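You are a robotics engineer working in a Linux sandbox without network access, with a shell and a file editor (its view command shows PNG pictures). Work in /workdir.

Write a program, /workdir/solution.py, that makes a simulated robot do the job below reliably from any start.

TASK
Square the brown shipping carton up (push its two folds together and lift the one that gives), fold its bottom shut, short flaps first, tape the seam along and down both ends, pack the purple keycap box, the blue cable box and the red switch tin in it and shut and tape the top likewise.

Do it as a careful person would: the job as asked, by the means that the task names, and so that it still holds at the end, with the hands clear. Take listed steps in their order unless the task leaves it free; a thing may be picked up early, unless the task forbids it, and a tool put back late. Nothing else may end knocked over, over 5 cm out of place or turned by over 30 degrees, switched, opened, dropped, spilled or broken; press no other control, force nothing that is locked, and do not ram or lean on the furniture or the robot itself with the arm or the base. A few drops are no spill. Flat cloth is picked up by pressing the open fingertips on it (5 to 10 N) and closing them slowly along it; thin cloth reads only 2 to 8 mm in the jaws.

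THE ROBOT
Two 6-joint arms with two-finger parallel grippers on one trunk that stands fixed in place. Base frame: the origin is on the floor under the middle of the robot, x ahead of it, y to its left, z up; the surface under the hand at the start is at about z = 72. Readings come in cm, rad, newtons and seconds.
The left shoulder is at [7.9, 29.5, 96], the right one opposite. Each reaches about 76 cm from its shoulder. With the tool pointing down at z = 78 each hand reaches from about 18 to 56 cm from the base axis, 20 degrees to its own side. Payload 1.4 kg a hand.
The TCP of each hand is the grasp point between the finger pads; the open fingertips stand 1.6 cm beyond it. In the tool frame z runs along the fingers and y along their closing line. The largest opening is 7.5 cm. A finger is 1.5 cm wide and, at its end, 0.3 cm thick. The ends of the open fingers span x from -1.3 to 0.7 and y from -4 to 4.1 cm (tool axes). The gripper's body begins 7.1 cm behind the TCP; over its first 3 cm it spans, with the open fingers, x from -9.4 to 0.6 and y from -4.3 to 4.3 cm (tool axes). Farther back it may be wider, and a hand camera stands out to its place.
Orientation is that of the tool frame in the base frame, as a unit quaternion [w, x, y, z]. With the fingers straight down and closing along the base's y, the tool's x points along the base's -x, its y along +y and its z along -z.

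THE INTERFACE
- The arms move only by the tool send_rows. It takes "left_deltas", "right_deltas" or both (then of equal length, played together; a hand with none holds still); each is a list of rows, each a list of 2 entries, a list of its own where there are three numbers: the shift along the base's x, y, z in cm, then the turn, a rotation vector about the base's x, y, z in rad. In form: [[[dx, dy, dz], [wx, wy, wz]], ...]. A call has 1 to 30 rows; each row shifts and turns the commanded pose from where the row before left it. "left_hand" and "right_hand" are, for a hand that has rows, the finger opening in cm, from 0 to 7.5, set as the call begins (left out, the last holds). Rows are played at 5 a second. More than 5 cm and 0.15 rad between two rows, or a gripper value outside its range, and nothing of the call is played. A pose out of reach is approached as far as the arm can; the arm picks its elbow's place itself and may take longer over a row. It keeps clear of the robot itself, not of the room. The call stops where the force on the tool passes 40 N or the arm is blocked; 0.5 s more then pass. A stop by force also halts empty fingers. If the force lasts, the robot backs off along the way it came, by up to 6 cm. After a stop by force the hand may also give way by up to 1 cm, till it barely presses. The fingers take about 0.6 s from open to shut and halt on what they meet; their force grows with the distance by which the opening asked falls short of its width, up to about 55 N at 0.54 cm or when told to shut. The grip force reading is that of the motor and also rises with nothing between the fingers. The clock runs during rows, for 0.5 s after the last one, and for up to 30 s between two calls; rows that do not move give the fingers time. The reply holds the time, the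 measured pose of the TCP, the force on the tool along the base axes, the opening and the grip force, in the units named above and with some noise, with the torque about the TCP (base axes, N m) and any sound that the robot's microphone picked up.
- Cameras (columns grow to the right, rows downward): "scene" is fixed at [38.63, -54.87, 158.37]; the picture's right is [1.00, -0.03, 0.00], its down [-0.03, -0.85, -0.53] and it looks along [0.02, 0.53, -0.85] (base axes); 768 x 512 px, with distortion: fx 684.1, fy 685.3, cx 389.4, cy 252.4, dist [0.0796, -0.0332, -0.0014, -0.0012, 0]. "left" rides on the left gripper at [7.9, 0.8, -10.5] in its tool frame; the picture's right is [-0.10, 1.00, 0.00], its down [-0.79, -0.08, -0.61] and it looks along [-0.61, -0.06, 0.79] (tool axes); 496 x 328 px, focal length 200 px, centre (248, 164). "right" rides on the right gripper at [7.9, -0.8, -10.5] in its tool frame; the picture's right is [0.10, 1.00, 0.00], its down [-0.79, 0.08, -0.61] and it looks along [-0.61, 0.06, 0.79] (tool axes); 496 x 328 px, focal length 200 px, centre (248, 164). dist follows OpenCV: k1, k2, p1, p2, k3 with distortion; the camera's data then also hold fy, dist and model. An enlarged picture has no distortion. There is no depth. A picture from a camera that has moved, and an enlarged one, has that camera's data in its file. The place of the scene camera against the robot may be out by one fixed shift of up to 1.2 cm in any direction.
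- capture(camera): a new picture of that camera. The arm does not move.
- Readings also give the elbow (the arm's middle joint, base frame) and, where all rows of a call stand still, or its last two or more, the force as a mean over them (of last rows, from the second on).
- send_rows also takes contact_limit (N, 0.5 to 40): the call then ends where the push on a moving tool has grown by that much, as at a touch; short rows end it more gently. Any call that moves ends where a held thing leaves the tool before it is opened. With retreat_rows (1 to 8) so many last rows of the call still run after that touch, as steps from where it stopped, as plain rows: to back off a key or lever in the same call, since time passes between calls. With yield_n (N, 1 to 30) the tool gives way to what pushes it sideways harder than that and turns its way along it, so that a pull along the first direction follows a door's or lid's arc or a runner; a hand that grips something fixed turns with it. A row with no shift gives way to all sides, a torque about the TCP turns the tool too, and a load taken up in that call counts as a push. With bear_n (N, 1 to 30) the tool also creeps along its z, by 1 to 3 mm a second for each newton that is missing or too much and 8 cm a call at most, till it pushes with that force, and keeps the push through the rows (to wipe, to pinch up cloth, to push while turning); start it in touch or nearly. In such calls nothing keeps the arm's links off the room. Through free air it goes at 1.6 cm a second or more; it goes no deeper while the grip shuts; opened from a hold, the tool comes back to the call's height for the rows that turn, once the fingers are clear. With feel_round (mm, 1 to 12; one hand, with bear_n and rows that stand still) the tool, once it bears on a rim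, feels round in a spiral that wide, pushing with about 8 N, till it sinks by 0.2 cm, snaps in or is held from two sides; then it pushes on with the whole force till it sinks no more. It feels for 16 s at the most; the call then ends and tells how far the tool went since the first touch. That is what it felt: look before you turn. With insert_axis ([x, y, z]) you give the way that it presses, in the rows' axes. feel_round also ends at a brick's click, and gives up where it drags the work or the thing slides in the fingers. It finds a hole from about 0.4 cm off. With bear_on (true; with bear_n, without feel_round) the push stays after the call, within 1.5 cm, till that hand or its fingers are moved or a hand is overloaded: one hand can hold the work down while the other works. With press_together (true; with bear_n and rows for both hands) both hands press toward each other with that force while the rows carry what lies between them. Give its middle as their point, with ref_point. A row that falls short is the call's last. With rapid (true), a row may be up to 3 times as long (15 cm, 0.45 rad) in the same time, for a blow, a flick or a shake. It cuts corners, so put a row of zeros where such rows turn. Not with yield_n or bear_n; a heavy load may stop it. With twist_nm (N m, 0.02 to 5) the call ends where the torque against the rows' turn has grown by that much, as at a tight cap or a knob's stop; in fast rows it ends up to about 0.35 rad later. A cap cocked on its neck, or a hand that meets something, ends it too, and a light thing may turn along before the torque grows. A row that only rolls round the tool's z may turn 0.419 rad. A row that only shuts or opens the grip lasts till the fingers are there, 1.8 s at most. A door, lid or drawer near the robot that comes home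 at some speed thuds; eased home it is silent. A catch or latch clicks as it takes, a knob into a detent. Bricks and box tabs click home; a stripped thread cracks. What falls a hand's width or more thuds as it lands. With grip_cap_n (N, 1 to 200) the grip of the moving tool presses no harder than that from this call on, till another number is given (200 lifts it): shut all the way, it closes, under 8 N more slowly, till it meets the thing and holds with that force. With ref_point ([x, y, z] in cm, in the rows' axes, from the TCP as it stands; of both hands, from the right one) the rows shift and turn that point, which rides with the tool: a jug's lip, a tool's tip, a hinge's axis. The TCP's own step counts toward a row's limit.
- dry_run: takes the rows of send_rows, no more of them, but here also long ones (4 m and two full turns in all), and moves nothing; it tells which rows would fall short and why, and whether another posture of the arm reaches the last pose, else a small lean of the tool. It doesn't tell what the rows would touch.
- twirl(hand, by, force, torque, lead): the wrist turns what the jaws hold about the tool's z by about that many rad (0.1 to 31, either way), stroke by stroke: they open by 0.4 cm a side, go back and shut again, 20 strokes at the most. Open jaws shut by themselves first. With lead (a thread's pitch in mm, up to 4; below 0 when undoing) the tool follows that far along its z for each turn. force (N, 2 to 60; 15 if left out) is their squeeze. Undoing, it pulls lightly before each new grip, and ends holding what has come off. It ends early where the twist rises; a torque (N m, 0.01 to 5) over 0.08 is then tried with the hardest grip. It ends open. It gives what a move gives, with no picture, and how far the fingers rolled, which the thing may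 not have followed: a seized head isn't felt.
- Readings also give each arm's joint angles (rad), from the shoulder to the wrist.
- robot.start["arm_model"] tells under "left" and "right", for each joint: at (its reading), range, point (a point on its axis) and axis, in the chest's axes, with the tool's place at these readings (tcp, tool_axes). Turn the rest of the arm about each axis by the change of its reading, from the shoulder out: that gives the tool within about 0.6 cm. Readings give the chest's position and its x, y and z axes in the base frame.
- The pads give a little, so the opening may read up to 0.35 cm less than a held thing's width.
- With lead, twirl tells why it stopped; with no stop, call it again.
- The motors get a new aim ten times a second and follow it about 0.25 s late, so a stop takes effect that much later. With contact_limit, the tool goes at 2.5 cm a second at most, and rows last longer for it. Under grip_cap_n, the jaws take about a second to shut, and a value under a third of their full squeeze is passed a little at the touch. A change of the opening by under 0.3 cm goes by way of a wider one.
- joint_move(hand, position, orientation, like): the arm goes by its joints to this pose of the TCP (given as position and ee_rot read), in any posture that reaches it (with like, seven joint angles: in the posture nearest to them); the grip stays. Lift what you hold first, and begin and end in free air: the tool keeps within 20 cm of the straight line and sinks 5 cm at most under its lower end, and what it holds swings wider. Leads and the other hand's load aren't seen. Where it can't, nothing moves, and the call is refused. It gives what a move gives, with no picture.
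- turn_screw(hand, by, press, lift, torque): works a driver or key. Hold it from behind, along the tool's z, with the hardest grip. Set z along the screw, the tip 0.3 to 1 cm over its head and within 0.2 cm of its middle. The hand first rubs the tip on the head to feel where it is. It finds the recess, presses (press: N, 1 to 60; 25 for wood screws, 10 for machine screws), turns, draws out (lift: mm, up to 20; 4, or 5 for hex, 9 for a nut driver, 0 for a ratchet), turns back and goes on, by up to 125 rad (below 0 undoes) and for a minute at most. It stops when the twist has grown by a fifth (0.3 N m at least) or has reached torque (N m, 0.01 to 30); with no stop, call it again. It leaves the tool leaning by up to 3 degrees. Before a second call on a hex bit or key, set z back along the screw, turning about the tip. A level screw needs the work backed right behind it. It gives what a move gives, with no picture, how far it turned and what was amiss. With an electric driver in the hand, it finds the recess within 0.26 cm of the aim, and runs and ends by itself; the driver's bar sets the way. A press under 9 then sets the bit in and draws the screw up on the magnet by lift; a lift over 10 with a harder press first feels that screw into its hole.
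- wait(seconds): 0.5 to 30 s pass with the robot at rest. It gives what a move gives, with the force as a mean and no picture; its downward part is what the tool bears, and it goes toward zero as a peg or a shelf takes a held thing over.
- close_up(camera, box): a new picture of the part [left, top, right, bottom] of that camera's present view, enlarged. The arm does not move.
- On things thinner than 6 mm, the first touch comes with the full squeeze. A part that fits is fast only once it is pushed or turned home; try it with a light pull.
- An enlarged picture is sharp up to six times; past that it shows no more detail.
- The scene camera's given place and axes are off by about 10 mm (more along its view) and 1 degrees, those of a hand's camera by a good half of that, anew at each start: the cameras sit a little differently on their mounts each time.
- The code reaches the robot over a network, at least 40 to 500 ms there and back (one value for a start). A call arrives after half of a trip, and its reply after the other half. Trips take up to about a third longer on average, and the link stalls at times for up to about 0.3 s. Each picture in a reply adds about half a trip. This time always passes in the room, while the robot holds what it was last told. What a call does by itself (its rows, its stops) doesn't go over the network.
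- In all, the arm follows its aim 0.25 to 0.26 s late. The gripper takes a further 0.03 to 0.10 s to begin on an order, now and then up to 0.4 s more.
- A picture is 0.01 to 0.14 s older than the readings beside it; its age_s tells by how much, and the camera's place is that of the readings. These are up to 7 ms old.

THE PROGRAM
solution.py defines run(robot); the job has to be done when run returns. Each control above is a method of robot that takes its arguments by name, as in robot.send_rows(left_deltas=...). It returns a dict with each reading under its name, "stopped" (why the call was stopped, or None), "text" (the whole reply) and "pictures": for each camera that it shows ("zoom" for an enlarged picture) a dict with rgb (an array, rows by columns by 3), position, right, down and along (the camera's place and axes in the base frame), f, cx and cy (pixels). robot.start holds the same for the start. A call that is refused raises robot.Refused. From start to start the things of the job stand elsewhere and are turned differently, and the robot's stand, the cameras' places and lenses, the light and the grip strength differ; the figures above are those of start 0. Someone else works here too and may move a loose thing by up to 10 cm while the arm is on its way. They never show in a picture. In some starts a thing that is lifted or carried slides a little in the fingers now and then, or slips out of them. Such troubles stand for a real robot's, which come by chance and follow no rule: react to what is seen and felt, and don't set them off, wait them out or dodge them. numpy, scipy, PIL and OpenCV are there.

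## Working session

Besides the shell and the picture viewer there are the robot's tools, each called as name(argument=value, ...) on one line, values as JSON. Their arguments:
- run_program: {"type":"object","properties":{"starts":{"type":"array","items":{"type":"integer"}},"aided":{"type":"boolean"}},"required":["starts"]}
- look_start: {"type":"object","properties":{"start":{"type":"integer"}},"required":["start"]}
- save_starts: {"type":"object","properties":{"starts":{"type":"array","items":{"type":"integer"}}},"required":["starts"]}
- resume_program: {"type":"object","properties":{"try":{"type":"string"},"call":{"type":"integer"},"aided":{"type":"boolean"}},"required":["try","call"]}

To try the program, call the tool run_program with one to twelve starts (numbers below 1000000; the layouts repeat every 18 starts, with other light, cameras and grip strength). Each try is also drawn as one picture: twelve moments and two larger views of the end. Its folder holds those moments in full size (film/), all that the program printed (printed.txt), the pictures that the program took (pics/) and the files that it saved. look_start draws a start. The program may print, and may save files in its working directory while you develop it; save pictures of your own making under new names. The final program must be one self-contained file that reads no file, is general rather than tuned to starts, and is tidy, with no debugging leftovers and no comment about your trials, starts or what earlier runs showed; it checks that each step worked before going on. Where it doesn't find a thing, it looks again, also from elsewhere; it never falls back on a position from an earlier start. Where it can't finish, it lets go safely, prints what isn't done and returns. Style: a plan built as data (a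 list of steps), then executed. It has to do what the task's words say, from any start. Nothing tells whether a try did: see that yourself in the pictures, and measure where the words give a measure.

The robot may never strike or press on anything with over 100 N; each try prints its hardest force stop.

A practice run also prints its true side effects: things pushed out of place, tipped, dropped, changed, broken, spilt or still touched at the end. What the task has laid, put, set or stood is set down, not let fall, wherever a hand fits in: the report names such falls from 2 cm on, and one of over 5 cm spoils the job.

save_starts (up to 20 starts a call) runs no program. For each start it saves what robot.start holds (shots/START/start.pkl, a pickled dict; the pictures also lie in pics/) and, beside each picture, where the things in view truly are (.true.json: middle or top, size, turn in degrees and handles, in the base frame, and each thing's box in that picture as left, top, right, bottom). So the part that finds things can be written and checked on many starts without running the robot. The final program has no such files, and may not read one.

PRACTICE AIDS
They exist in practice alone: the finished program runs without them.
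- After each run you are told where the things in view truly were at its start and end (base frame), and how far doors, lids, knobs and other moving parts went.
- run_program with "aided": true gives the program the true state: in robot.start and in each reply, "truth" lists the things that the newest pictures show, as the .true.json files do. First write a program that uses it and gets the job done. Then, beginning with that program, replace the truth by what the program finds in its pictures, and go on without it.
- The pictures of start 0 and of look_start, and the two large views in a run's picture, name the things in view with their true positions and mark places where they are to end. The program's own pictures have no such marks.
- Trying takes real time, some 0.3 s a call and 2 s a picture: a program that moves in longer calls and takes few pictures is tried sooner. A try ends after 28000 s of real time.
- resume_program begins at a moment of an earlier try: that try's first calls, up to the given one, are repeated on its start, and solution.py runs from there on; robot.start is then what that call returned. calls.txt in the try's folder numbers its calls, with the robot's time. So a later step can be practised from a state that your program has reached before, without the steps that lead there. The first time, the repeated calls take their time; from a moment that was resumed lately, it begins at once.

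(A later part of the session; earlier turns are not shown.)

```bash
cd /workdir; ls runs | tr '\n' ' '; echo; for r in 045_start0 056_start7; do sed -n '/def stand(self)/,/see_carton(corner=8)/p' runs/$r/solution.py; done; grep -A8 'STEP 5' runs/056_start7/log.txt | cut -c1-200; for s in 26 33; do grep -A4 'STEP 5' runs/058_start$s/log.txt | cut -c1-200; done; grep -n "def stand" -A32 dev/p.py
```

```text
002_start1 003_start1 004_start1 005_start1 006_start1 007_start1 008_start1 009_start1 010_start14 011_start14 012_start14 013_start14 014_start14 015_start14 016_start14 017_start14 018_start14 019_start2 020_start2 021_start2 022_start2 023_start2 024_start2 025_start2 026_start2 027_start2 028_start2 029_start2 030_start2 031_start2 032_start2 033_start2 034_start2 035_start2 036_start2 037_start2 038_start2 039_start2 040_start2 041_start2 042_start2 042_start3 042_start5 043_start0 043_start5 044_start0 045_start0 046_start0 047_start0 048_start0 049_start0 050_start0 051_start0 052_start0 053_start0 054_start0 055_start0 056_start1 056_start10 056_start11 056_start12 056_start2 056_start3 056_start4 056_start5 056_start6 056_start7 056_start8 056_start9 057_start3 058_start19 058_start20 058_start22 058_start23 058_start24 058_start26 058_start27 058_start33 
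    def stand(self):
        """Tip the tube up by a bottom flap and stand it on its top flaps."""
        body, arm = self.body, self.right

        def hook(pivot, axes, tilt, inward, out, lean=-48):
            return tip(pivot + axes @ ry(tilt) @ (inward - 24.8, 0, 15.5 + out), axes @ ry(lean) @ rz(90) @ DOWN)

        def lying(tilt, inward, out, lower=2):
            carton = self.carton
            pivot = carton.at(12.4, 15 * cos(carton.corner), 0) + carton.axes @ ry(42) @ Z * lower
            return hook(pivot, carton.axes, tilt, inward, out)

        def standing(tilt, inward, lift=0):
            axes = rz(FOLD_AT[2])
            return hook(vec(*FOLD_AT[:2], BOARD + lift) - axes[:, 0] * 7.8, axes, tilt, inward, 0, -20)
        self.approach(self.see_carton, lambda: {arm: lying(0, -2.5, 5)}, 4)
        body.move({arm: [lying(0, -2.5, 5), lying(0, -2.5, -3), lying(0, 2.5, -3), lying(10, 3.2, -2), lying(20, 3.8, -1.4),
                         lying(30, 4.3, -.8), lying(42, 5, 0)]}, step=1.2)
        body.move({arm: lying(42, 5, 0, 0)}, {arm: 0}, step=.6, hold=3)
        say('pinch', arm.gap, truth())
        body.move({arm: [arm.by(Z * 2), standing(70, 5, 2)]}, step=1.5)
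        body.move({arm: standing(70, 5)}, step=.7)
        say('70', truth())
        body.grip(arm, 2.5)
        body.move({arm: [standing(tilt, 4) for tilt in (75, 80, 85, 90)]}, step=.8)
        body.move({arm: arm.by(vec(-1, 0, 7), ry(-10))})
        self.carton = Carton(*FOLD_AT, 'standing', self.carton.corner)
        self.see_carton(corner=5)

import pickle, base64, time, zlib
from PIL import Image
np.set_printoptions(precision=1,suppress=True,linewidth=190)
G=dict(n=0,k=0,T={},fresh=set(),last=None)
def DEBUG_FIT(pics,uv,sup,kinds): G['last']=(pics,uv,sup,kinds)
def overlay():
    pics,uvs,sup,kinds=G['last']; out=[]; k=0
    for pic,uv in zip(pics,uvs):
        im=(pic.rgb*(.65+.35*pic.free[...,None])).astype('uint8')
        for p in np.clip(uv,-99,9999):
            cv2.circle(im,tuple(np.rint(p*4).astype(int).tolist()),int(im.shape[1]/100),((0,255,0) if kinds[k] else (0,255,255)) if sup[k]>.4 else ((255,0,0) if kinds[k] else (255,0,255)),-1,shift=2); k+=1
        out.append(im)
    return out
def keep(name,*ims):
    for im in ims or overlay():
        G['k']+=1; Image.fromarray(getattr(im,'rgb',im)).save('v%03d_%s.jpg'%(G['k'],name),quality=90)
def DEBUG_CAL(job,fit,pics):
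    say('cal',len(pics),'%.2f'%fit.share,fit.x[:6],fit.x[13:19],fit.x[28:34],truth()[:28])
_call=Body.call
def call(self,name,**k):
    G['n']+=1; r=_call(self,name,**k); G['r']=r
    if 'truth' in r:
        G['fresh']=set()
        for t in r['truth']:
            n=t['name'].replace('brown shipping carton','c'); G['T'][n]=t; G['fresh'].add(n)
    if name=='send_rows':
        extra=[l for l in r['text'].split('\n') if not l.startswith(('clock','left_','right_','chest','left joints allow','right joints allow','heard: rip'))]
        if extra: print('  [%d]'%G['n'],' | '.join(extra)[:300])
    return r
Body.call=call
def truth():
    T=G['T']; o=[]
    if 'c' not in T or 'c back wall' not in T: return ''
    f=lambda n:'' if n in G['fresh'] else '?'
    g=lambda n:('%d%s'%(T[n]['now'],f(n)) if n in T else '-')
    return 'T%s %s %d t%d w%s b %s t %s'%(f('c')+f('c back wall'),(vec(*T['c']['centre'])+T['c back wall']['centre'])/2,wrap(T['c']['yaw']+90,180),T['c']['tilt'],g('c back wall'),*[' '.join(g('c %s %s flap'%(w,e)) for w in('right','back','left','front')) for e in('bottom','top')])
def say(*a): print('#%d'%G['n'],*a)
def st(arm,tag=''): say(tag,arm.name[0],arm.pose[0],'err',arm.pose[0]-arm.want[0],np.degrees(rotvec(arm.pose[1]@arm.want[1].T)).round(0),'felt',arm.felt(arm.tip),'gap',arm.gap)
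def flat(o): return {k:v for k,v in o.__dict__.items() if k not in('body','eyes','left','right','robot','arms')}
class P(pickle.Pickler):
    def persistent_id(s,o): return o.__name__ if isinstance(o,type) and globals().get(o.__name__) is o else None
class U(pickle.Unpickler):
    def persistent_load(s,n): return globals()[n]
def dump(name,o):
    with open(name,'wb') as f: P(f).dump(o)
def save(job,tag):
    ov=job.eyes.overview; ov.rgb=ov.chroma=ov.free=None; ov.light=np.zeros(ov.light.shape,'uint8')
    dump('state_%s.pkl'%tag,([flat(o) for o in(job,job.eyes,job.body,job.left,job.right)],G['n'],G['T'])); say('SAVED',tag,'%ds'%time.process_time())
def begin(robot):
    if 'BLOB' not in globals(): return Job(robot)
    import io
    ds,G['n'],G['T']=U(io.BytesIO(zlib.decompress(base64.b64decode(BLOB)))).load()
    job,eyes,body,l,r=os_=[c.__new__(c) for c in(Job,Eyes,Body,Arm,Arm)]
    for o,d in zip(os_,ds): o.__dict__.update(d)
    job.body=eyes.body=body; job.eyes=eyes; job.left=body.left=l; job.right=body.right=r; body.arms=(l,r); body.robot=robot
    body.call('wait',seconds=.5); return job
def DEBUG_SPOT(thing,fit):
    t=G['T'].get(thing.name,G['T'].get('red '+thing.name,{}))
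    if fit is None: say('spot',thing.name,'none'); return
    bad=fit.share<.75 or (t and norm(fit.x[:2]-vec(*t['centre'][:2])-(rz(t['yaw'])[:2,:2]@(3.25,.78) if 'gun' in thing.name else 0))>1.1)
    if bad or G.get('v'): say('spot',thing.name[:4],fit.x,'%.2f'%fit.share,fit.count,t.get('centre'),t.get('yaw')); keep(thing.name[:4])
def DEBUG_CARTON(c,fit,pics):
    say('see',c.centre,'%d w%d'%(c.turn,c.corner),c.flaps.round(),'%.2f'%fit.share,fit.count,truth()); keep('c%d'%G['n'])
BLOB='eJzM3QVYVGu/BnwUsRUxEBWxFRVRRAxg1l9RsRsLQbq7e5YtKhsRsbu7W2DG7m62hQ1iAXbx3c9azwDuvd9zzvZ857s+3+t+1yAwxP7Nzb2GASeUm7esrJb0xzHNOCHNOEnHNcgl1D0tST8wIiA4xtTJLSjUwzQgwj/cxyU01CUmLamqU6iHW1BgWHhohFt42ty0JB3pJdOSKgS6yy8yN22A1tS0nmVc06anDU8zHlBmgPbUNO/ySTru4THBHuxVynp2TZuRKD9XO6mMddrgwYP7F+GP9H8DtMLTXGf0NNjWdGZg2J89utdeNzNhqrvxkZ3TQycd231XnYZnJ5V3cwkNDwpMSyrfU74wrPXENPYBlIlO89ZOKh/m5uLvEoo35l2zZ0WLc4r2dwx6dE+bhjeZVCYmzbsh+2vHCX88Vz9scET+63LhEaGB/DnljlTr4mw5kr9C+bBwl0A3D3yo/jE+gV74C3xWAj1C0/p09+wuffKSdDz9XYLD0rx1vCuyD967suZDL4cnas7o2Vjrv/kjfVDl/D1cAv/hSrTlKzH4r145wjVJ2ysCnxDtPhHFnw3vBvLHM19bOFB0y0b+eLybyH9pm3WBitQ95Q/fu4X8l24dJ892u1qHv6T5f35fOu5+eSPl5Qv1f3hfKuJ9cfIOCvBIG5xUztUl1OMfPqx9A/ZNS/PWBYdOJRy8a/0DBpunRWW0ZtrMFb6q5giBccnFqTArQfi+0UPI2usgNK82VjiQP1QY0c9ayq52HQU9V2PhqH1tYdGpKlIO7n2rYLEQqwl+q4eQ+9DhUqogvvmDSf/4NoUm1T4eVlyPbC2wrDdyV2xs2LU4DfeQlHF1xioiaawiaVmI4srN+Yq7bmsU5zZuUiRG7VU0e3VaoZd/WXHTN784h2+9k3K3whvFne5lhC/Xywq1AisL3e3bC2+29hUOfukjPM3ylpIxdbqUdxnJwhCzBYLySXLxZZZzHRYJTSbvFa7WVwsWZxqQzuhoGv4+mm67xtC+CrG0YnEsiSdjaeiVWJp+O5amNYyjcx5xtPZWHM3qE09fD8bTxKoJZD42gTrMTaAV6gQqLK8kXxsljXVV0pkoJTVepKQdGUoaeE9Jq3KU9OWjkvZ9VlLsdznKsiI90hPJs6lIi81ECrAWaUzPkqTYiNSnh0ifSaRVgkgKhUinrUTqZSlSeleR2ncRabmFSJU7iRTaUaSbHUSyaI/XayfSi7YiWbYRaYaxSDdailS/hUgOzURa1ESka41EKm8kUmdDkVzqizTdQKRN+iKdqi3Sg5oi5dcQqai6SBWriVS1ikhVKolUroJIX8qJlIP3+cEPJXlPjKMp7wMpbJEXZZVxp5q1xlEFy2HUVn8wrb1jTRfaW9FtH3MaebEV7TptRFva1qJeFXKEl/EPpYS9uC9lwNGdQqMoO2HDlrLCf3cz/+ufdSl/CCwVBs4SdtSaKXnO1/eRPMeEjBOi+gwXbJW2wg5BUWy6kbK28CZfVzjzQksIEosUlSNzFZlFryTX5io/yXXQ56HEjt9cjSXTsTbrizP65AbFw5B1isEthil2lO1anGMn2khHjemD20MUYw2XKYr27la8KNwmHdcGnFDsWnVWSmnLV8+9lFLvbEGx6x9m5STXG8fUklzvrdP/F9PMs/HmmUJTxTTp6eTrqcLJNguEuKm7JNeKk5Wo7kFvanLv/9Z15Ww59rkltpnr/2T6zV9MJ8B0e7zMKZju0U2k/TDdsrNIqTD9DaadcB1HYNrQVKRwE5HOwLRBa5HcWom0GaZfw3RbvC2Pxnh7MH0epj/BtFE9XF9dvH4dkaJriZSE29kSXZHWwfRmmN78F9PLtUQ6/E12/XhPlGT72pzxNCPRXnJdsHWQ5JqZdrjZinoca17s+kc/PSr0/SFof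E8YcEI4umHGb5mebjtTyGg1TRibPLnYM+tojecXJwcJbcd3lzw/6dpF+DSoodTNnf0rCkNavJcsv8m8p1hil6XYfPac1NU7EwZQ9oOBxI5/Fs4UmOnkmYsVz940U7SeZaMYljhZ6uWvgeUU21Z8s2ZHlqx5Oory6TUVlUwsFG/Ch0m2WU/vHbZV6ml2ZK7PbcyQOvvop2NSb9dpfVvKSJM7ilOGzyTjzPaWC18VzPUlmwLFwbV6gutgM8l2yriJkmtm+fDsaGHIvTApdbLjJdczW8+XXDdLuS4oerjQtY0+Ul9rsrJ5ND0Xo4pzqUY0RZyMplBlDLUzj6WOB2JpTJ040rGPo8z0OIpqGE+GSfEU8jiempsk0OLgBPq2LYEmZCXQEy0l6ZsoKbi/ki4kK+mRSkk3rinp/Tul1NU5MLcA3dsPhjtwzw9wuUl3kV7Cc39ueiZM90BXn4JpK7z8Vpiuh66eZI7rgOl+6Or1MF0E03bo6rUwnQ/T3dDV8c1FyoDpjzBtgq4e31CkWQ1E2gPTt2H6I0zXQFe3QFdboKu7o6ttq+J2VRm+YdpTB9epLVJEGZEaFynp5lclhe9Q0qhXUdSljfffXJ/fL0iuBxt1kGwz10871Zdsjx5Vubi3myuW/5bph8umCJcbi8LyirHCpuRgoWVlL+HdwnHCCo/hQr27/aTMjyCh5woryXOFVD2pmy3Svim2DcuRPH96kKlwLS9njvtzqatZPzPPVxb3EdjeYJ7nbK2mmJD81dpWkS3lxIoLf8t08Zk1s/34eg0prKttD8wsDrN960d5Kcuzmkl5G2mteHV+kGL+z1TF+YvbihN7T6XQnbZLIYROki5v03+hYJ3dfllfodbNQCnln3oKodr9hEVXHYRLN/yEh58nCMPj/hBsz64RPu89Lbw2d6J9sa5SXzPbZrN96c8//cgxw5+Grw4g96uBNPRbEHUKCqF+10Op+ccwcj8eToUREeSlH0mGGyPpTuco+rYkigZWjiZD12gqezCaer2OpoqdYmjgqRja4RNLG0zjKK4gjoLU8aQMSaBT+kqatUJJxm+Uxa7PwHOHv3heC8+NuOn+MN0XXa3Cy3bg+6MiujoQXX0Fpk3R1YnYHw9guj26OgH74yRMV8b190dXT8P+yITptzDdEF3dB13th/0xC/tjPUxnwPRFmM6C6WyYfgzTDyuKpFUerwPTdXlXsw3CXFd7r6RmA2NIKyicFme70931jhRuMZoupfaTXBdNUlC3XZ3IqHJHGtrUVEpqk8ZkV60h9Q6qQLvaZvyW6VGG8UKNMtGC0VNfwa+6t9C9QN7Qht2HCBU/2Qrf+ikkz7dWt5Q87+hYQepn5nm28RXF5UYqxYr0TQqzlPWK8dfXKqr12KqYd+Sd4qx7OWG7k7lk2rXDF0UBdZNMB96bbO0aJEjRvuNj3fnMJCmnR80pjjB/pXXK4nBrg3vfrNiRxWxkQHG6xFHG8lHfrDR5UfDTakHiU2tmu83T3or3h3pKOdXcTKEdU1+x7tIJa3aZubZaWF7od9pKcKzUS7LNwi7nXhMk1/E7PYXuLwKFjbrThMXxG4QTdfpQ/9nO1HCVKyleu9Hljh6UHuJJOZu8SHHXm1br+NJPYz+y6u1P3e0D6KNXIPUJDKIGAcHk4B5CH0aE0hWrMNrTLpyO1Yqgo08j6I8dkVQlIorqdYimpznRZGEfQ5c+x9Cz5P/a9iP0ZRQctoPPIPTwNSvZ8ztr2fQJPH0Oprujq/fAdBO8TBJMF8L0KHT1Ppiuga72RFcfhOkK6Oqh6Or5MH0bpmuhqwegq0Xsj+0wfQemf8C0EbraEm97GPaHG752BGN/xGB/xGN/xGJ/3IbpROyP/TBtzbu6JvZTvy9KupqvpBOVY+mwUyitSfCSOruH4xjKq9KfaFY/eudkIyWwtoJexnSiNVtNye5yG6m3PRX50v74t6Zfd/CXLDte9BQSPjkL1/QdpI5mm4Nt6O0HZM+5E2tLnt9a/1SsTH2naPIqW7H16UlF1vqtihtT10ip8mW+ZJoOPFW0rPlKsl0UYiKZPjh6neLs6+YKW8e31obVm0jp4jDa2sdgjBSN7a8nBklp7N3XutLJPKvH/l0kx63mGRaHmWZ5prVTikqYlrHPuGPGlZi36cx3NwML6+wO1Q4VVRli5dCnu/Xy5X2smeseTYfga8pRRdi+LgJLg0/WUl7dU0jHDboDhM1WTlKYbb3sOUKtoEwh3sGJ2AZhfb3qpBt6xYP0+nqSq+hFn3d4U3qWD6V+9yUPA38yahdAay0DKbt7EGVQMDXpEkKTrEPpZqcwut0gnD4UhlPdExHUKimSag6MopPa0WSy5z+7jvNMoIMfE6hcDL6Wn8Lu/iDbHmAiu2aeWW6UMr0Rps3R1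WvwfF10dST2x58wbYnbwjyYfo3X7Y6ung3TWTDdGF3tgv2xAqbvwHRVdLU1utoL+yMZ+2MHTF/A23wK059gujy6WhddXQtdXRNdXaVUV2fBdCZML0VXT0FX7/8k93W1ZQm0dHewtEVYZxu8dZTy5MZgKY8WD6A1A6ykzl6gMKXZLRrROr3qVHOD6l+b9jVxEQK9naU4JDhJPZ30bLiQ59JHeDLMTDBcaiy09K0rXM+pJhzKLie0714g9XOg91mpn4f3WK44ED9H8S4hTTHt0xTJNNsg2TWuKz7fXSe5NrioVpwPn1ls+vWOKVb6B+OspsXVtmYpPNak2DIzzMI8W/avlNHXdY1lfpvPGX4DXmawo5daJ3Ng8xaZoYf7SBni1Cnz3NOqmcz2gKitkusxn66k35g7J525Diu3xtJ9WZaVxvWS5FhFG+u2AgtzzY4RmzpJaTGBik3f3OMtVG08SdrWgfPH0+E6zjRzsMv/WV+nPoim5lNiyLRJLC3dF0sf+/+9r9vMU5LrHSXZ6cp9XRcdvKOb3NeHreQ9XYb3dEOY/gbTs2H6M0w7oKszYboeujoE++MkTNdBVzvjejbC9EuYbo2udsP+WAjTZ2H6A0wboqsJXe2A/RGJ/TET+2MRTK+B6Y0wvRGm18D0Qt7VYejqMdgfXX8qKeKb3NX6n+S+bvUjikbe9qE2832osL+TdNy2zpfE3t7kvMhZcj1uVGdK0eogmb4TVpfGH9v4W6ZZP7Mw17VTx0th26OObmvBvE1TybR3qwrCGdIWXE+9kjyzzRFjtFGynLsjWMq69YHSkVle0mKzdNQkeMQUxcVyTRWu/tOsy9y4k87CXH8d45/O4jXxhxWLsdtKqwlbz2WwMMM3XhtKhtlRc7l394DMNlsDMrPmx0vRv2Gf2XNYQ8l2g6b3MlrvP5hh8SA5o8nSkRlzj05K33uiQTpzfbj3Isk0szz/oaXwOpakjmZhptn+iPOylfqa5eH0MGmDTP/iSKyr2x9ypmm6ruTt5EaHN7qTe54HDWzlReMcvClqpg8l7vKlqKt+ZPLSn1K+BVCSThBVrBhMb8uGUNuPIbTuUSj1OxlGZVaF06HwCHLsjq2tHUUG6iiqGBpN8w1jaJcqhmzHxJJTXiy1SIwjRWg8WQxNQL/LXX3qvJKMYMgFzoLbyjvkp4XczczzFhx3d5VNV8D+qA7XUbB/H6YFdPUSmH4P0/3Q1Yth+jlMm6KrQ7A/dsF0Hkw3RVePwP6YgP2xEaYv4G3lwbQOuro+uroNutoCtysr7A9r7I+u2B+mOFdshHPFKujqApi+DtPbv8tdbfcZ7/NHJQ07rZQ2iMb1kcPRpLsjlnIuhNA+C1/a+3NksetmeS0k07sOTf7XptmOZq7Z9mDRdPZWCzOh/6R6wsoNNSXPrKODTHIUF5ZdVRTsPabI7n9Y4aszTxG91kfhWGmAlNFB5gpFukK6/KCag3SZHZnnGbnzMka+GCQlY8CMDM3Tfc5/yKg96mOG2QPKPNqgr5QmjR0ylZ+3ZtY7s7I42XPEzO8zbKTj5kuJmS23LJKyp0VK5tGISZnzk50zX1eulMk8s75mpllHs/3B+ll5zELBtgfzfOhdd6Glc08p7DLrZ01XWyc3FW59MRNmVuwq1EjtJ7h5xQj9HB3p2/Hx5NPcmWKULqR3zZUMGrlThIcH6a7zpAv3vWierg8Ns/SlHEc/son1p36zA+jZ0kAqWh1Ek1YF06iFIeQxPZSWBobR00HhZNwigka+j6BR6ZFkEBtFif/Q1UenxJFesrw/agyUe5rtj2mP5Q1Sr5Zse08LeYvMMZc9L0RWwXMzZBZMf4DpcXheJkw3wG0gAvvjPF7eELcJH+yP3TD9CdfRBV0div2xCabvwXRldLU5unoM9kcU9kcqTG/E2zwE0ydh+gJMX4Lp8zB9DKb3wfQqmJ6B/eGH/dEH+8MIXf0WptM/yl09MzWBrg2Mk3KuToKURl9j6Vv5YGpf3lNy/cBrSLHp9X+4/6+2B+vn7XMHCHF2rYSeOxsLrxdVFoZ66AiHP9xXzH13Q6EzLENxtkq6tDeY5w3tnRVVW7dUdG1XRmH7/aH12M3brDfva6lgaVA1KaO8n25mn0bmmZM6W0nZ8qxDZuVObaWwyyzMcBm7FZkz5mqprs7SkTJ5UhlVtLIgs6zpm0zLyEeZ/R+eLDbNtgfLP5lmnpljm9kbrK96RChYWC+z/KinUjDDQYMThRXBMwWdxynCuW1HpTDXzHNAmJFwIdlAOj790Uqyzbp6/9561NpkPPVJcSKdN87Uv7crfZvnRlrYhd2bedIqJy+qOs+bvI770NKXvjSnsj91aBZArp0CqYYQRM26B9MUyxBq1C6UHtQNoy1fwyjkZjg13BhBi0Mj6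UanKDr0JoosVkZT534lpsc/jCPP7/GUujCBUgYpqb2Hkiqtkl1/vaokE+yQ58+VlAbfZ7ELgmHyZjt5c0zoIvf0OVwORY/fgWkrdPVimP4A0wPwcstgOg+mLdDVsdgf6Xj9zzDdHl3thv2RCtMZMP0Ipsuyc0V0dSe8HVvsjxHYH+OwP8Zjfzhgf9jha0df7I/O2B9G2B9l+P0f+2F6BvbHSOwPQ7yfk98qKW+8Eh9/QvFx2ax4MraLkLp66RNXyfX9/H6U72tIA++M+temq04cLbBczx8gdbPGcvPVlSTLzLHG8uBN6yXPAftTJMvM8ezrbtZtA8ytpzZWWcYc801nljcZ3MoIOdY3073lKCmayx+vU7Hve1PHZlrrbMt0ccvPVAVUU7E8n1Lpt0wzy9rxBor7H6KFkLGxwtx98YKOxQThc6uJgn39yUKD+lOEaa2mCVN6TS/2vHbeUcHO47jQZtNxwX7ScaFGhXpC6HxdQctSVyg4WVN4L9YX7nVvLHV11/BpxV3d4bKT1NVh1dyozji5qw+6e1LvVV6kvuUtdbXxEj8aecCfal4IoL5ZgfToQRCduhdMj66FUMOjoeSxIYzWTA2n4+MiaHfrSLJ/G0m+p0tMKyfKe5p19IHaCaQP03HPZdeaLHdSkjW2yLtM2XfHu0o6UEV2Pbm97JrlHvIKpu3Q1Qdgui66OrS9bJr1tAVMx5fq6QOlTBugq3sayqZZT/fhPV2o96vpokolps9w05qe7stNv4bpfTDtXqCkgW+U1PMldkmOktTPS1yzrrYY7ivZ3vpppLRBdrf9rvi3ppd5D1Zd6VZd9TNrUyYLuzx3sLvqak6iFHZ5XYCB6tj65MyWkyjd5kDWoVH7ta3ZkT09em5iZniFKqqfOo+lo8mC7EybNRlS2OWw1emZw6LGS4bn1OoleW6t7pnZxnrcvzIdMui14sFGYyHhwWChlTBSqH7fW8r6ugFCX58QocuqSKG8UYxg/zxW2PU94R9Ns46uMSdJcB2gkkwzy3ernxSGdTsp2d4WWk2IqVtFiNKrJtnudb22oNe7qbQ/yvcdQnd/OtC97+NJMd6ZUqa60olbclfX/epBLx950qv63nRvoNzVLnX8qZx7AB0MD6QLCUHUWgymw9Eh5OMbSo3twuiCRTiN0o2gLdkRkmnW0/nVYmhTbgxdXRFLeedk06ynf1ZKoOQeCfQ8NkHq7GYXE2hvLqw3kW2/XyzbfnVP7uttzeUd4tFZTm+Y3vyXnl5sInc086wo1dF74dkP22MpPA9AT7/Fnp7JO/pJLbmjs+E5t7p8f14eOvoZPHtje4zB9rDB9pjHOzoLnvdhTxuU6mlz7I9Lr5X0EKYP5eLrzAvZ9ZinSoppoKShjvF0+nEohRr4SRvk/Y2Ef21637G6at3zr1Us/du9Uo02z1VtogeqFecvqFqvOKXqdT9V5WI+TTVuuZVke+f2O5llT6zKZMeePYeq2pv6q653dFCxy7WukZSIJTWlsMvMdYHXH5k1q7pJtpln5pvtDeMGDzObzDssuWbJT2iTqeV2xNK3g57ifPcjioxRnxQ/PtUQFp9tInTW6yb0+zBMMJvvJTRv711sumL1wP+R6VCjqVJPH/eaJSw8lS4k31dLu4N1NbP9weqI5HnkOB3hY7i2MHBQJWH6whrSFmE7pFF7G6p1zZ70W8ld3fSQCxmNcKPqq9zJd8mvXW05xJfmZftRn+/+FFAjkPINgyijSTAdNAqhS7VCKU8rjL48Cys27eUbRTpfo+mMrezZJDOWquEc8YBuPHXSj6eWrvH0Y3uJba2YBFo4L4FMriRQUX3sbFe5s/P/VNJP9ORXWJyB878C8xLPrKNT0dFv0NFn0dEv8fzLvvHFiXdPoFnrlZTTSPZ82rDEs+fKhOJk9VFKeVW1xHNWednzrrKyZ20hQUpjeJ6MLf3oY0lHs+3RCaZj8+AXrhvDdQF3nYjzhKX3lRSPj6PMinjJ9b1<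 truncated 83622 characters >gqcbgSn28HpL4yclk7fxlraZUamZMTrUzqrntnSa2/ksxt8ngmfXyKj2xtd+jx6xzR06UZw+hF6x+xP+Pu1knMfimkzFxbRtv9cSLvTK5fWcqeDlmPXA1vzXEdsi4ovt+2fG2s7tyHcVub3MNu44QG2Y7u62J7tKWH7Oa6wns3fvetu2/zZbNvAX2brp9Lr+Q0/t11ye6n3EOn1kry+utePO440Hf09g/g2QxHx+L27mLSxhpj7up/utXMKl7tgbsLl5pjv5O8PYiLg809wuQzGisufgsslMGHGeyi9P6COB0ek8bkrfB6/W2W0S6LK6Hj4PAE+D4bPfeFzc2R0RTidBU7fhs/b4fME+NwBGV0ITl+Bz/PgcztkdEY4vQU+f4GMzgCnl3/E57foG0PhczP0DXM09osIvAaF4bqhKqOfwpPjf1pExHfK6eq5lNfydF8N5XSJtobLHVSXlk5vbY1j2ObK62IlVU5Ln2VO30/jdCCc3omMdoHTneH0EvSOX6qr30UIhtOr0TtuIaMLwukWcDoWveMb9I6zyOh3yOjicLohnPbDWoejd8Sjd6xB79iJ3nE4Ny6HY8Rr2bG2z5TT1+G0t/y3GEeryASvy721iG0xTrrLfobPMqN/R0Y3gNOv0Tu+Mbr0218/rdMeE9w0+/xc1k2z3SqlfdnSVWt3s6B2cGNmrYz5jW3fppu24IPHbWfz7NMdr/LDIN3hTdpq29TLa1ON9Lpfw1q28vfz29yqX0943KFrQsvyRU1pvdacCogHJd1E4Zk1xM/zAsRK+FvbcFn+32BlzGy4/AYu98D8AJfzYkLg8264nAfTBz6vh88v4HJdzDD4vD2Nz5Pg8/c/qoyupqmMPgSfd8Hnb+DzLPg8DD73gM91jJ+5uyN/Psn4/+/GyOiMcPpH+Dz4b3x+jr7xFP15+HCryDEUl43BvjcIGRulfsYoJlz5vDpY+VzvuXK56WyLONnWImqXVz63cFNfFz1oEX+0wb4Bl5djPrRT7zUqnZZZnRNeN2+cnNHS596YM+geHnB6Irr0dZnncHokesdxZHR+OP0FnF6K/eAmMroonO4Cp6di/9mDjH6GjC4Op33hdCScnoPesR294zwy+iky2gVOF4PTVeC0F5z2hdMd4HRXON3FyGnpdC1k9bT0uH8c78Zjv9Xevt8144XKZ+nzDvicHb2jN5zOCad3oXf0/sROr/29vpa/UM2k2Tm3VtJUPV1FK3CzgHY/Y3qteo43tnvbXumzqPkN28XOx21z/I/o45J+i+3Bik22uAObbTX3brTFbZxvy521tm3M89x6B2k/sJRnlo01dK/TF++dyuvjy0qLt6VqiI4+fmLcJOTbceVyd8wNuNwQswwuf4DLXTEbjJ+vaw+flxj/P1gZEwGfN8Hnh2l83gafbyeqjO5qUxn9Fj4/hM+X4fM++LwGPn8Jn83w2RMZnR1OX4XPqz7i85/SZfSNfejPu0fCJaty+T5c7jIEzsDnrPA5Gj5fhs/WcNU3ug9IdvqLi8rp2ZMtotVY5bHMZzlL26OHbFdOdzJ87i7HcDoIThf2tYq73laRu4ny2t47msPplcjoD8jojnB6FTL6FTK6EZyOk5+3gozOB6c7wemZ6B3HkNGOcLo2nA6E07PROxKR/78Wl5/phNcuOO0LpwPgtAW9YyZ6xwr0ji3oHYnoHQfRO47iGPEw+vReZ+wDmVROS6cj0Y92vbOIgNcW8cL63FR/eai2Bi5HPlY+y4w+j4wuCqd3//JpnZ4V20kr69lBu/ZNS21bP19tioePprVvqk8rj4bajMb1dK9j+jlpXr0yJM2w107ahM3ZNZ+eubWn/fNov1Uuqk/Jhvt0t29WnG6LvFTOtnBGbtuNr/0S2nUoaJJeh+9vZvqwvYvJofQY3es7GfOLSaNK6Jlt99r9mBpnzAT4fBcuN8DMg8sP4bIXZip8vgSXS2D6wefV8PkuXC6O6ZzG52xGRg9PUBldAU5/Dqdd4PRT+HwOPm/9G59bw+eF6M9NJuB4cywybjT6yii85o7A7VvwOpLC55T5PD8S/hgZfcZw2jNQdY4rtmSn7V5Llw/6W8SBCclObzB83gqfOxvvNSp/10u+z3lYM6t4Dae/bKw+j0JmtIaMLgynI+VnByGjC8Pp/nB6GzLaAU57w+kv0TsOI6Od4LQXnI5B7/gGveMyMjoznK5m/BueFb1jCfY/G3rHRWT0E2R0JjhdAE67w+lqcLoenPaE0/XgdDU47Qan88Dpt+lUTkun/3xjEXNeWsS9nIHiTMDP9SY+UPls91lm9InTn9bpwvV7agtc/DSnPf5a59sB2tuF/bTENn20Dmvbae7rWupun4+opwUsyK8NOZQt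adrdzam77JLLVXt2uIq2s3IN/XT3fDftgvWubeau72wl7w2yeeYubUvf8IGe1XavK7QXppo3O+he/5TvvanyD7nEifkFxfevS+te34e7R44ol+WpO2Yk/u4CXC6PGQ6fD8HlXJiu8HkhfL4Clwtg2sLncWl8rq6pjJa/NyszurvRodP6HIe+0RM+H4XL2Sej+36pXD41DteBz3PhczH4vAw+l0Q+V4zF8z5M9Q2nj2S0aSD6O3p0mRB0V/ToWHgYg+deOl1llkXsGKeclh7LGbdA+WyCW9Jp6bLMZ3k+dxuV0fvl536jexz1QQ42Rb81nD4Np6vC6SnoHXeR0fXh9BT0jqvI6HJwOhK9Y4fx/+H14fQQ9I5NyOh7yOjP4XRLOD0MvWMFesdRZPQTZHQuOO0Bp33htD+cHoze8SV6xzz0jq/RO75B71iP3rEGvWMpesdM9A5rBuQ6nPaB06UMpz3+sIge6Fs1HllE1UoBovdEd9vVX1U+S5933j1r+5ROi+p9NTk1TgVqW/sFaTFzwzXrt0P0cX/aX3c7sEZz7UWHYrrH9nEqnltbOr6sFhlfQ9t0rrE+Ncc30gb/WkMr0NFdz+sRMbNt6fP3sGVcXdgme3X1t/s9j5cpbIrZVkn3OuKn5qarTpNNOX55aopzzCJydMwjtncrLe4VCBU+cPi+Mf8Tn+8YPteEz93hswUZ3XenymgbfK6JztEUPl+Dy89nwM3pVvFgCvIfLleIUz6fSeFzynzOYGR0SqdjB+MYDD63xjHhlhQZ7WH4nNAF+0s15XTP3SqrCyyyiEbzLWIsMq8q3PrSPXmkx3K2YQIxOdE7irdQPsuMXumd7PTP6B1N5L/jGb2jM5xej4z+gIxuBacXIKNv477LwekQOL0OGX0PGV0STnfD/U7G/dmwH91HRueF055w2g9Oj0LvWILesRO94zQy+ldk9BtkdGY4nQdOF4TTheB0PjidFU6/Q0b/it7xE3rHhvcW8SWOE3sbTnd/geOEZxYx46FFPLxnEdVydjVJlz+1z3anZTbbfS7yfLjWSrPoc/LsMK3KwQg9ryfnaKRntXRZTkLzIrrPZR831hpsbq5PDX9fbekcH93rsDbFtfxVl9tGzbbqHcSe1WEjnE12r18s89K93rTjYZLXMq9lVstjIOm1fZbB59fwuQXmK/j8G3yujhkGp23w+T18rouJhNNr4PRl+Jw5RUbnlO/bsSM5o6XP0mP7pPX5i4nIqvF4XuF09jROyw59ET63Ru/YA5+r/UNGS5dlPkufa1VIdto+0ueW6BBRHdRMbaiclqfyM1V8jIyWnUNm9GncVgtvNXtwvUfI6A647FZkdB44HQanDyCjP4fTYXDahox2gdPtcf/z0DuuIKOLwOkuWMsM9I5DyOi3yOgKcLobnB6D3vENesdPyOgnyOjscLocnG4IpzvD6SA4HYM1j0TvGIfeMQ69Q74XZzR6hxlOt4HTNeB0Xjj9CD1rD/r0jFfJTl9+nNrrT+2zZJaLozoTHxXfJy5jUJQ5JDI+Nr5MXM7w6IjwAWbX/uYh/n7hrn3CBsfHOTbDt+Pblh2pX8Ix1C/EHB/YPc4xKizUHB+XSV0DF4sMGmqO9/ZyV7fs7ZXnqOSYt5ez+pvx8jIDwqLivRMLqG8FFg78PDBXI+f8p8Y7lc1Y1yt+XHy7+MDi6i8nVjB3eTyxlvGXpdVfHp6doXygT1PjL6sFZgx09nUYGx/oMh5fl/FN55sBX+Sa2KhAjeuHFzwstFb7pu/4Un1H3NACC2VY+zD9Lk0+4Og+cdn6DIg2u/r79cFjlQ8ysIfx+AJ7BUYF9o5zlN+PD+zj7VUi6eHYz2RVix8fH9jX2yvNI0mceL9pvi4NUz+Sqz+WX5rYuGrqR3L+9LshuXp1/PdHsqTo0VZvXp3QqrW61svbc7t4MDV3bnP8raRHEmHu6xoZExTlH+gaFRSa6pFMwCPJgO/rDyTp6Ug6kyPFA7GbYX8gpguvb59/1yz1A7n7tly3F6baqR8IrpS4LqbDvz+QMomRuw8G3tLyTVm1adLxBOExa69Lng+JQj2Q6Ghpl3PYIHPEoCBzTHycU5sg/6joCHOSeZn8YV6EX3xcxkh/s1QvQ0S/PvGt4tIFwLqxvfXHgguZQ6Nwpb8uI71aRo4ASavBXsfkFYaHeem7gGN4WOTHrmRf+0BPl/PL2zTymrr7RZkeYb6JX4fjL47461f+yLV8M4zTr+ez7taggQPfPhLfPm3g6LRmnvZhhsM1X9tUcXnFziLZKyzSynmcn/2w/H2twqzrpXvduCFeL3RdOHdHVm3xovkb69+6oXnea3L9RaX7+pM9Do+8X9AgM57jHXicgRFhIX54+BkHBPULjPrr2ls6pG/pINeRPS59dJX4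iRPU32eISzc8vlWrVs0/AP0PXwfc+MSGDg6Z/v+IGkIIIYQQQgghhBBCCCGEEEIIIYQQQgghhBBCCCGEEEIIIYQQQgghhBBCCCGEEEIIIYQQQgghhBBCCCGEEEIIIYQQQgghhBBCCCGEEEIIIYQQQgghhBBCCCGEEEIIIYQQQgghhBBCCCGEEEIIIYQQQgghhBBCCCGEEEIIIYQQQgghhBBCCCGEEEIIIYQQQgghhBBCCCGEEEIIIYQQQgghhBBCCCGEEEIIIYQQQgghhBBCCCGEEEIIIYQQQgghhBBCCCGEEEIIIYQQQgghhBBCCCGEEEIIIYQQQgghhBBCCCGEEEIIIYQQQgghhBBCCCGEEEIIIYQQQgghhBBCCCGEEEIIIYQQQgghhBBCCCGEEEIIIYQQQgghhBBCCCGEEEIIIYQQQgghhBBCCCGEEEIIIYQQQgghhBBCCCGEEEIIIYQQQgghhBBCCCGEEEIIIYQQQgghhBBCCCGEEEIIIYQQQgghhBBCCCGEEEIIIYQQQgghhBBCCCGEEEIIIYQQQgghhBBCCCGEEEIIIYQQQgghhBBCCCGEEEIIIYQQQgghhBBCCCGEEEIIIYQQQgghhBBCCCGEEEIIIYQQQgghhBBCCCGEEEIIIYQQQgghhBBCCCGEEEIIIYQQQgghhBBCCCGEEEIIIYQQQgghhBBCCCGEEEIIIYQQQgghhBBCCCGEEEIIIYQQQgghhBBCCCGEEEIIIYQQQgghhBBCCCGEEEIIIYQQQgghhBBCCCGEEEIIIYQQQgghhBBCCCGEEEIIIYQQQgghhBBCCCGEEEIIIYQQQgghhBBCCCGEEEIIIYQQQgghhBBCCCGEEEIIIYQQQgghhBBCCCGEEEIIIYQQQgghhBBCCCGEEEIIIYQQQgghhBBCCCGEEEIIIYQQQgghhBBCCCGEEEIIIYQQQgghhBBCCCGEEEIIIYQQQgghhBBCCCGEEEIIIYQQQgghhBBCCCGEEEIIIYQQQgghhBBCCCGEEEIIIYQQQgghhBBCCCGEEEIIIYQQQgghhBBCCCGEEEIIIYQQQgghhBBCCCGEEEIIIYQQQgghhBBCCCGEEEIIIYQQQgghhBBCCCGEEEIIIYQQQgghhBBCCCGEEEIIIYQQQgghhBBCCCGEEEIIIYQQQgghhBBCCCGEEEIIIYQQQgghhBBCCCGEEEIIIYQQQgghhBBCCCGEEEIIIYQQQgghhBBCCCGEEEIIIYQQQgghhBBCCCGEEEIIIYQQQgghhBBCCCGEEEIIIYQQQgghhBBCCCGEEEIIIYQQQsj/I8xaUUidiY+K7xPnGBBhNse3issYFRZqjoyPjY9LNzC+VXSfuCyR/uZQcy9zRERYRHxgxkBnX4ex8YEu4+PbxZfxTeebCV/kmtjIY+aEzjkiB58WHsP7PjRNvaS93/xg5ekzT8Tt74IzdRp8RZvifb1IyQXntZNH6v28pOZJoe60X4R5CO6rTOCyv95yenzRcWIj54p/5E949ORNPXWNAeaAqI8sw37hSzfv7LrTZNFO/cIZI4L6Bf7TpUv225rQvPX0+vLS0dF4zBkDzX4RfeN7xkfKRfUKvBznGBnULzTeN12cYx+/SPNHbiuD2gAF1LYs4KVOTcZpFy+17KHmiLB/2HrNPsw+lXnUGJF5cfbtPluixeDgIb0ua1+KzbtezFr5aKp29VW+sEeb52l1bjqvH2mZrqmHFxkY9NGNYV/SiJIOLfK6nNEcrmWammnI18IhfvTtZtk3q22fMSQsOvRj17avaYxrjMOxPie0Ii8OFKn17oL2WdFv3/ltO6AFXC5wW3u4VKu76ZesQ0LviHuDTzzadXejWpNzQESQf1RQWOg/3PAbS/CuqJmBoncP1/k1Js4Rq7pmG1Gw/TTxR80iTcaunChyL/cN2V9omtAGf1ZjbqkJhioDwvz6wk/HCDNO//7Gi1c82iH3novaorDP3KM3XReJ57uNmOT2UuyPHzjErdgrYarxpPH8p4tE+J8hBce3m6vfeOCRv7+90ssKDr0UdlErk13s2Fb2upi1qYl3nsovRdj0cn7pXV6Jr7/qN7Ju3vni9hXnn3xWzlSLdfIPCwnxC/3YOu3PzReLW9YfM6qBl2OnaVu6L6jqpV2rNWz48s66Lh+5lm+Gcfr1fFY0HTwiw7jftSXXH4+JKX9ZhGQalzOk815tyMz6X19scUksi2watufZ78Iv/kG7DOt2ieiQnicHxx4Urm49Lf3WLxV5znertcH/kf5sjYuPc4zx+6gE9mXWXp350RnRwKvFscXum1tU9dozqO/dk/P+fZlP2s+9nsX9gbai4dmJM1tdEE3aXvnVNnWv9vPUyfNcHp8XeVufdKo4/4FwDtz92v3Wd2JcZBZLobr7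xfk1Y3uPcPHflb/IyLhJo5OWmaGfX3i8t1dRtVNhpxwQFP4PEqiLPdaMU/E3XyedKsP6BPlF/uuN/nfUjYZHRwZ+4huNVtl0K/BB8w8g8OF/DqVEdapCKfDF3y9rva30zN+bT9PSj1qbYVv5NmJZ9YsLD3+5RNwq82hm5qFrtQ9F/C/U2jhdOzTWZ36BbGP1pynw7T8kUddMY/0r3tEc8nl86xJ2Fhu+ffVCWW/pGz44QzoHh79fysKlIZtK1f1ZtHl8ZGGuxjvF18WebQmtfkbYDk6P2hhxRFuw69z+UgXOiXajh+y+Zr2gLyXY5R9vsv+M+s7hlS1i4Rm/iXumzxSNPdwCy76ZLqpWT7xuOhgnHHe+De19ZIqIuDfWa2fCdLXKnLjJVsG5/vGGyyyaU+my111tycbtv5wrfkI7VjTwlwVBb8TlhVd3pDc/FYvrtugX/3Calu3Hrg1u5cil/Vv49AuQ3NWc9afthKa+fiPU6VPD39n19ZMRc3bpCy320SUmGdH8/ndPa9TzSiy+8YWbj0/i3Ec9e4/s0P1fd+iNDnFt73S8jZw5POPmytui/NzmtWJcL4smzRJml1l9Q9TZO+zDy9BfxR+1J5fvE31BCxj6w6S14pY24WXe8dqe2Zrz2jXtf2n6m7FDB1f8x0V+kT7mcLbc9bwCtlQ/s3mkT+L+VfkyVWn974t0znPu1KZ0t7WBe+usjnS+I8ZUuFTl0sNL4uW0ZwvjXt0Qb6x11q8r/Kt4v7Nny223L2jHdjV6E9f+lvY8tOTuy+Pjtfyh/T+MqpO0yHpYZFLoBNf/x6feiBItzWna6Ek61Z+qRv/hJv/PsiG4+Se/yWizbyUkTlw6f9nU4hxD/ULM8XF5+0SExYS6ooKEhweF9nP194tAc4yPy4S2GBVhRoUq4+3VoMVRcMw7sZAubIC3V7um+hmz7FVDjUvVUPfl7VWymo63uDhPMt8cl2GIX0y8d2IOdYk4x6igAVHxvg5xLgFhYVG9osLCew1Vt9Gujn4NnFF3aY6OyxkeHRE+wOza3zzE3y/ctU/YYLn+4G+wgT72veD1+IZ+W3Xti601z36jxnqCN9gv425fc56j6iF6qX3UwRy8UVqT2PuG/mXwJnzl6xC82X7F5IW+VrcZHefs7xoUGhnU15y8viIf3br2i8VlwCM3tnBBdXOJpe1r7VBBbYDktVazL7G8/WGoJRpbNTouW58B0WbcRx9skVSbKe03krdRwxHG469qPMVe7dalvd8SSdvIfibrUeMyagGdR/zLNmrvqrYplhhh7usaGRMU5R/oGhUUmmKJab6RvMTm9nutbT/TLtF4ipKWmPTsJZ3JkWqJXl0S/22JhtDRcdn9XeXBiSueG9eAAegrSWss+fFnM/WlkxfuZTyn4q19Ue0GqEXFOQWiVQ7A8VlP9fR7GXuMV277GftF/WTBH4RL4oguOiIUp45+g4Mi9atpj40tIrYMven9bZ5h3tqi7W3vjy263RyXMTxoUFiUunVxV+0IiQ5JW9C+kAyhYdgx7TERlzkyMDqqV1i4OVRds5Ohh/0C2Dw5/F0DIsJCP7Z9Sn18+6S5ePIGamB3PXldxrMQfFK/jLpUYlr97JfyCz4j79bYMMHnjNsV9s2i2TdL0vKDLyTdd6Ta0Fryk2O/70vpUjzi4Mv2a3xkW0CVPn7+/f+7KqkvnbwlmtlVuZcUVSOMFafYEs3scmRLimHjUn+zJf4qyEe2hM8zdauJzknb137f/31LZDF2mhi/AQOSt0Kxf9hh9EsmbwFhPPDEgklbwHD0bx5akvL2x/iRh9bIWGhikaSHpp5246HZxfvHh5ZVJlOUX7jZtV90isBK/dcppO5qPJDGXvb7fGbcZ1JcmTYbT2RZ+7ryVzMuo+LKUP0f4sqe0in0qGN/tE3i7Eob9+ynP0G6fP/pCUq+ZPLj8jF2w8RiSRFl1+R//gS1Mr6VWDzpRlM/QQFe//4EfRaO5crV9wmT/+iT9ODS/H2KFz37i6170n5UMG0xaG9/Zprad6HfU7/oGQv561OUpFodezHIZewcfcKiosJC0iSF2z/sIymvkLx8kz3OK6Z9sUhpg5chQWKVpIAzNu1/jk1hfzVJfsKEcZfJPSXpvv97WOS2v4R8dIO4/9OryMe3iJc9wiql7acpt4jJ3mKr3E1zqf9NfCY1N7f/xQtJ3oCwAX2RJ0adjaqIRx8Rlaqnf/wSqXu6p12IVgXtz47af1L3dOP+vWrbt5bDUXsdUD29k9rX/6Gnt31mVy/O3tNzGQnzf2L5X66QIm+MxSV6pH2xS/mc2sthYrW0L5z/m3LgY993yv4l6/77c5otaU/2CxhgTvVkpv1W6mexnd3mcnajOrZXe27KZ7GJPWeq2Zt7XWON9mfR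iLB/Otqy30aXJUmr/lsFg5ukx42lWmnLrMZd+ya94tiP+Jz8wyJCzRF6UVVRb79I06RtajwqJZTd2FaJ9vxUN66+7WPfZdustNuQ8tre9hdUn6SFGIlulv8TIh8wIt2wOgtM7JV2ec3st+tr3ybtMqndWHlmv39fN/v9p1xeK/v9N0s6jEp57aS/bTMizY2b4zIPCDJHqsrtLQ6pzYctbvbvr7Zx6672DWPf2PZ7xov6EPOAAWExrlERfkNS+pXq71M/Zc3tcdWmt30pvf8aER72jVDVfsZ+WJwUESP+s1z2w7Xo6PHxlf4/Z4GUDw=='
def run(robot):
    job=begin(robot)
    for n in sorted(job.items,key=lambda n:job.items[n].x): job.set_aside(n)
    save(job,'b'); job.go(job.left,job.left.away); G['v']=1; job.turn_gun(); save(job,'c'); job.align_flat(); save(job,'d'); job.square(); save(job,'e'); job.stand(); save(job,'f')
    def stand(self):
        """Tip the tube up by a bottom flap and stand it on its top flaps."""
        body, arm = self.body, self.right

        def hook(pivot, axes, tilt, inward, out, lean=-48):
            return tip(pivot + axes @ ry(tilt) @ (inward - 24.8, 0, 15.5 + out), axes @ ry(lean) @ rz(90) @ DOWN)

        def lying(tilt, inward, out, lower=2):
            carton = self.carton
            pivot = carton.at(12.4, 15 * cos(carton.corner), 0) + carton.axes @ ry(42) @ Z * lower
            return hook(pivot, carton.axes, tilt, inward, out)

        def standing(tilt, inward, lift=0):
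            axes = self.carton.axes
            return hook(vec(FOLD_AT[0], self.carton.y, BOARD + lift) - axes[:, 0] * 7.8, axes, tilt, inward, 0, -20)
        self.approach(self.see_carton, lambda: {arm: lying(0, -2.5, 5)}, 4)
        body.move({arm: [lying(0, -2.5, 5), lying(0, -2.5, -3), lying(0, 2.5, -3), lying(10, 3.2, -2), lying(20, 3.8, -1.4),
                         lying(30, 4.3, -.8), lying(42, 5, 0)]}, step=1.2)
        body.move({arm: lying(42, 5, 0, 0)}, {arm: 0}, step=.6, hold=3)
        say('pinch', arm.gap, truth())
        body.move({arm: [arm.by(Z * 2), standing(70, 5, 2)]}, step=1.5)
        body.move({arm: standing(70, 5)}, step=.7)
        say('70', truth())
        body.grip(arm, 2.5)
        body.move({arm: [standing(tilt, 4) for tilt in (75, 80, 85, 90)]}, step=.8)
        body.move({arm: arm.by(vec(-1, 0, 7), ry(-10))})
        self.carton = Carton(FOLD_AT[0], self.carton.y, self.carton.turn, 'standing', 97)
        self.see_carton(corner=8)
#168 STEP 5 stand the carton bottom up
  [169] stops so far: 1, the hardest at 40 N
#172 see [ 37.8 -16.9  80.8] -1 w90 [-0. -1.  0.  0.] 0.86 266 T [ 38.2 -16.9  80.8] -2 t0 w90 b 0 0 0 0 t 0 0 0 0
  [173] stops so far: 1, the hardest at 40 N
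  [174] stops so far: 1, the hardest at 40 N
  [175] stops so far: 1, the hardest at 40 N
#175 pinch 0.26 T [ 47.8 -18.   86.7] -5 t40 w93 b 0 0 0 0 t 0 0 0 3
  [176] stops so far: 1, the hardest at 40 N
  [177] stops so far: 1, the hardest at 40 N
#202 STEP 5 stand the carton bottom up
#206 see [41.6 -8.7 80.8] 0 w87 [ 0.  0. -0.  0.] 0.85 279 T [41.7 -9.1 80.8] 1 t0 w88 b 0 0 0 0 t 0 0 0 0
#209 pinch 0.0 T [46.7 -9.  80.8] 0 t0 w89 b 0 0 0 0 t 0 0 0 1
#211 70 T [46.7 -9.  80.8] 0 t0 w89 b 0 0 0 0 t 0 0 0 1
#217 see [41.9 -8.5 85.6] 0 w90 [-0.  0. -1.  1.] 0.35 146 T [46.7 -9.  80.8] 0 t0 w89 b 0 0 0 0 t 0 0 0 1
#145 STEP 5 stand the carton bottom up
#149 see [41.2  4.9 80.9] -2 w89 [-0. -0.  0.  0.] 0.85 293 T [41.7  4.8 80.8] -2 t0 w89 b 0 0 0 0 t 0? 0 0 0
#152 pinch 0.0 T [46.3  4.5 80.8] -3 t0 w90 b 0 0 0 0 t 0 0 0 1
#154 70 T [46.3  4.5 80.8] -3 t0 w90 b 0 0 0 0 t 0 0 0 1
#160 see [41.3  5.  85.4] -3 w90 [-0. -7. -1.  1.] 0.44 140 T [46.3  4.5 80.8] -3 t0 w90 b 0 0 0 0 t 0 0 0 1
41:def stand(b,to,yaw=10):
42-    o,ex,ey,base=cframe(b); h='right'
43-    Rc=rot(Z,b.T['c']['yaw']+90); P=o+ey*12.2
44-    Rt=lambda a,Rc=Rc:Rc@rot(Y,a)@rot(Z,90)@DOWN
45-    def at(t,u,z): return P+Rc@rot(Y,t)@A(u-24.6,0,15.5+z)
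46-    R=Rt(-48); n=Rc@rot(Y,42)@Z
47-    b.move(right=tip(at(0,-2.5,6)+n*2,R),grip=dict(right=4))
48-    b.move(right=tip(at(0,-2.5,-3)+n*2,R),v=1.5)
49-    b.move(right=[tip(at(t,u,z)+n*2,R) for t,u,z in [(0,2.5,-3),(10,3.2,-2),(20,3.8,-1.4),(30,4.3,-.8),(42,5,0)]],v=1.2)
50-    b.move(right=tip(at(42,5,0),R),v=.6,grip=dict(right=0),hold=3)
51-    Rn=rot(Z,yaw); Q=A(*to,72.9)-Rn@X*7.8
52-    def at2(t,u,z): return Q+Rn@rot(Y,t)@A(u-24.6,0,15.5+z)
53-    b.move(right=[tip(at(42,5,0)+Z*2,R),tip(at2(70,5,0)+Z*2,Rt(-20,Rn))],v=1.5)
54-    b.move(right=tip(at2(70,5,0),Rt(-20,Rn)),v=.7)
55-    b.grip(right=2.5)
56-    b.move(right=[tip(at2(t,4,0),Rt(-20,Rn)) for t in (75,80,85,90)],v=.8)
57-    b.move(right=b.by(h,Z*7-X*1,rot(Y,-10))); b.ct()
58-def sframe(b,end='bottom'):
59-    """standing carton: centre of the upper rim, u (away from the robot), v (left)"""
60-    c=b.T['c']; Rn=rot(Z,(c['yaw']+180)%180-90); o=(A(*b.T['c left %s flap'%end]['pivot'])+A(*b.T['c right %s flap'%end]['pivot']))/2; o[2]=c['centre'][2]+4.8
61-    return o,Rn[:,0],Rn[:,1],Rn
62-def flap(b,n,end='bottom'):
63-    """hinge middle, axis (positive folds in), inward direction, half length"""
64-    t=b.T['c %s %s flap'%(n,end)]; H=A(*t['pivot']); ax=unit([*t['axis'][:2],0]); 
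65-    if np.cross(ax,Z)@(sframe(b,end)[0]-H)<0: ax=-ax
66-    return H,ax,np.cross(ax,Z),7.15 if n in('left','right') else 10.2
67-def panels(b,skip=(),end='bottom'):
68-    out=[]
69-    for n in('left','right','front','back'):
70-        H,ax,inw,hl=flap(b,n,end); F=np.column_stack([ax,-inw,Z])
71-        out.append((H-Z*8.6,F,A(hl,.2,8.6)))
72-        if n not in skip: F=rot(ax,b.T['c %s %s flap'%(n,end)]['now'])@F; out.append((H+F[:,2]*3.8,F,A(hl,.2,3.8)))
73-    return out
```

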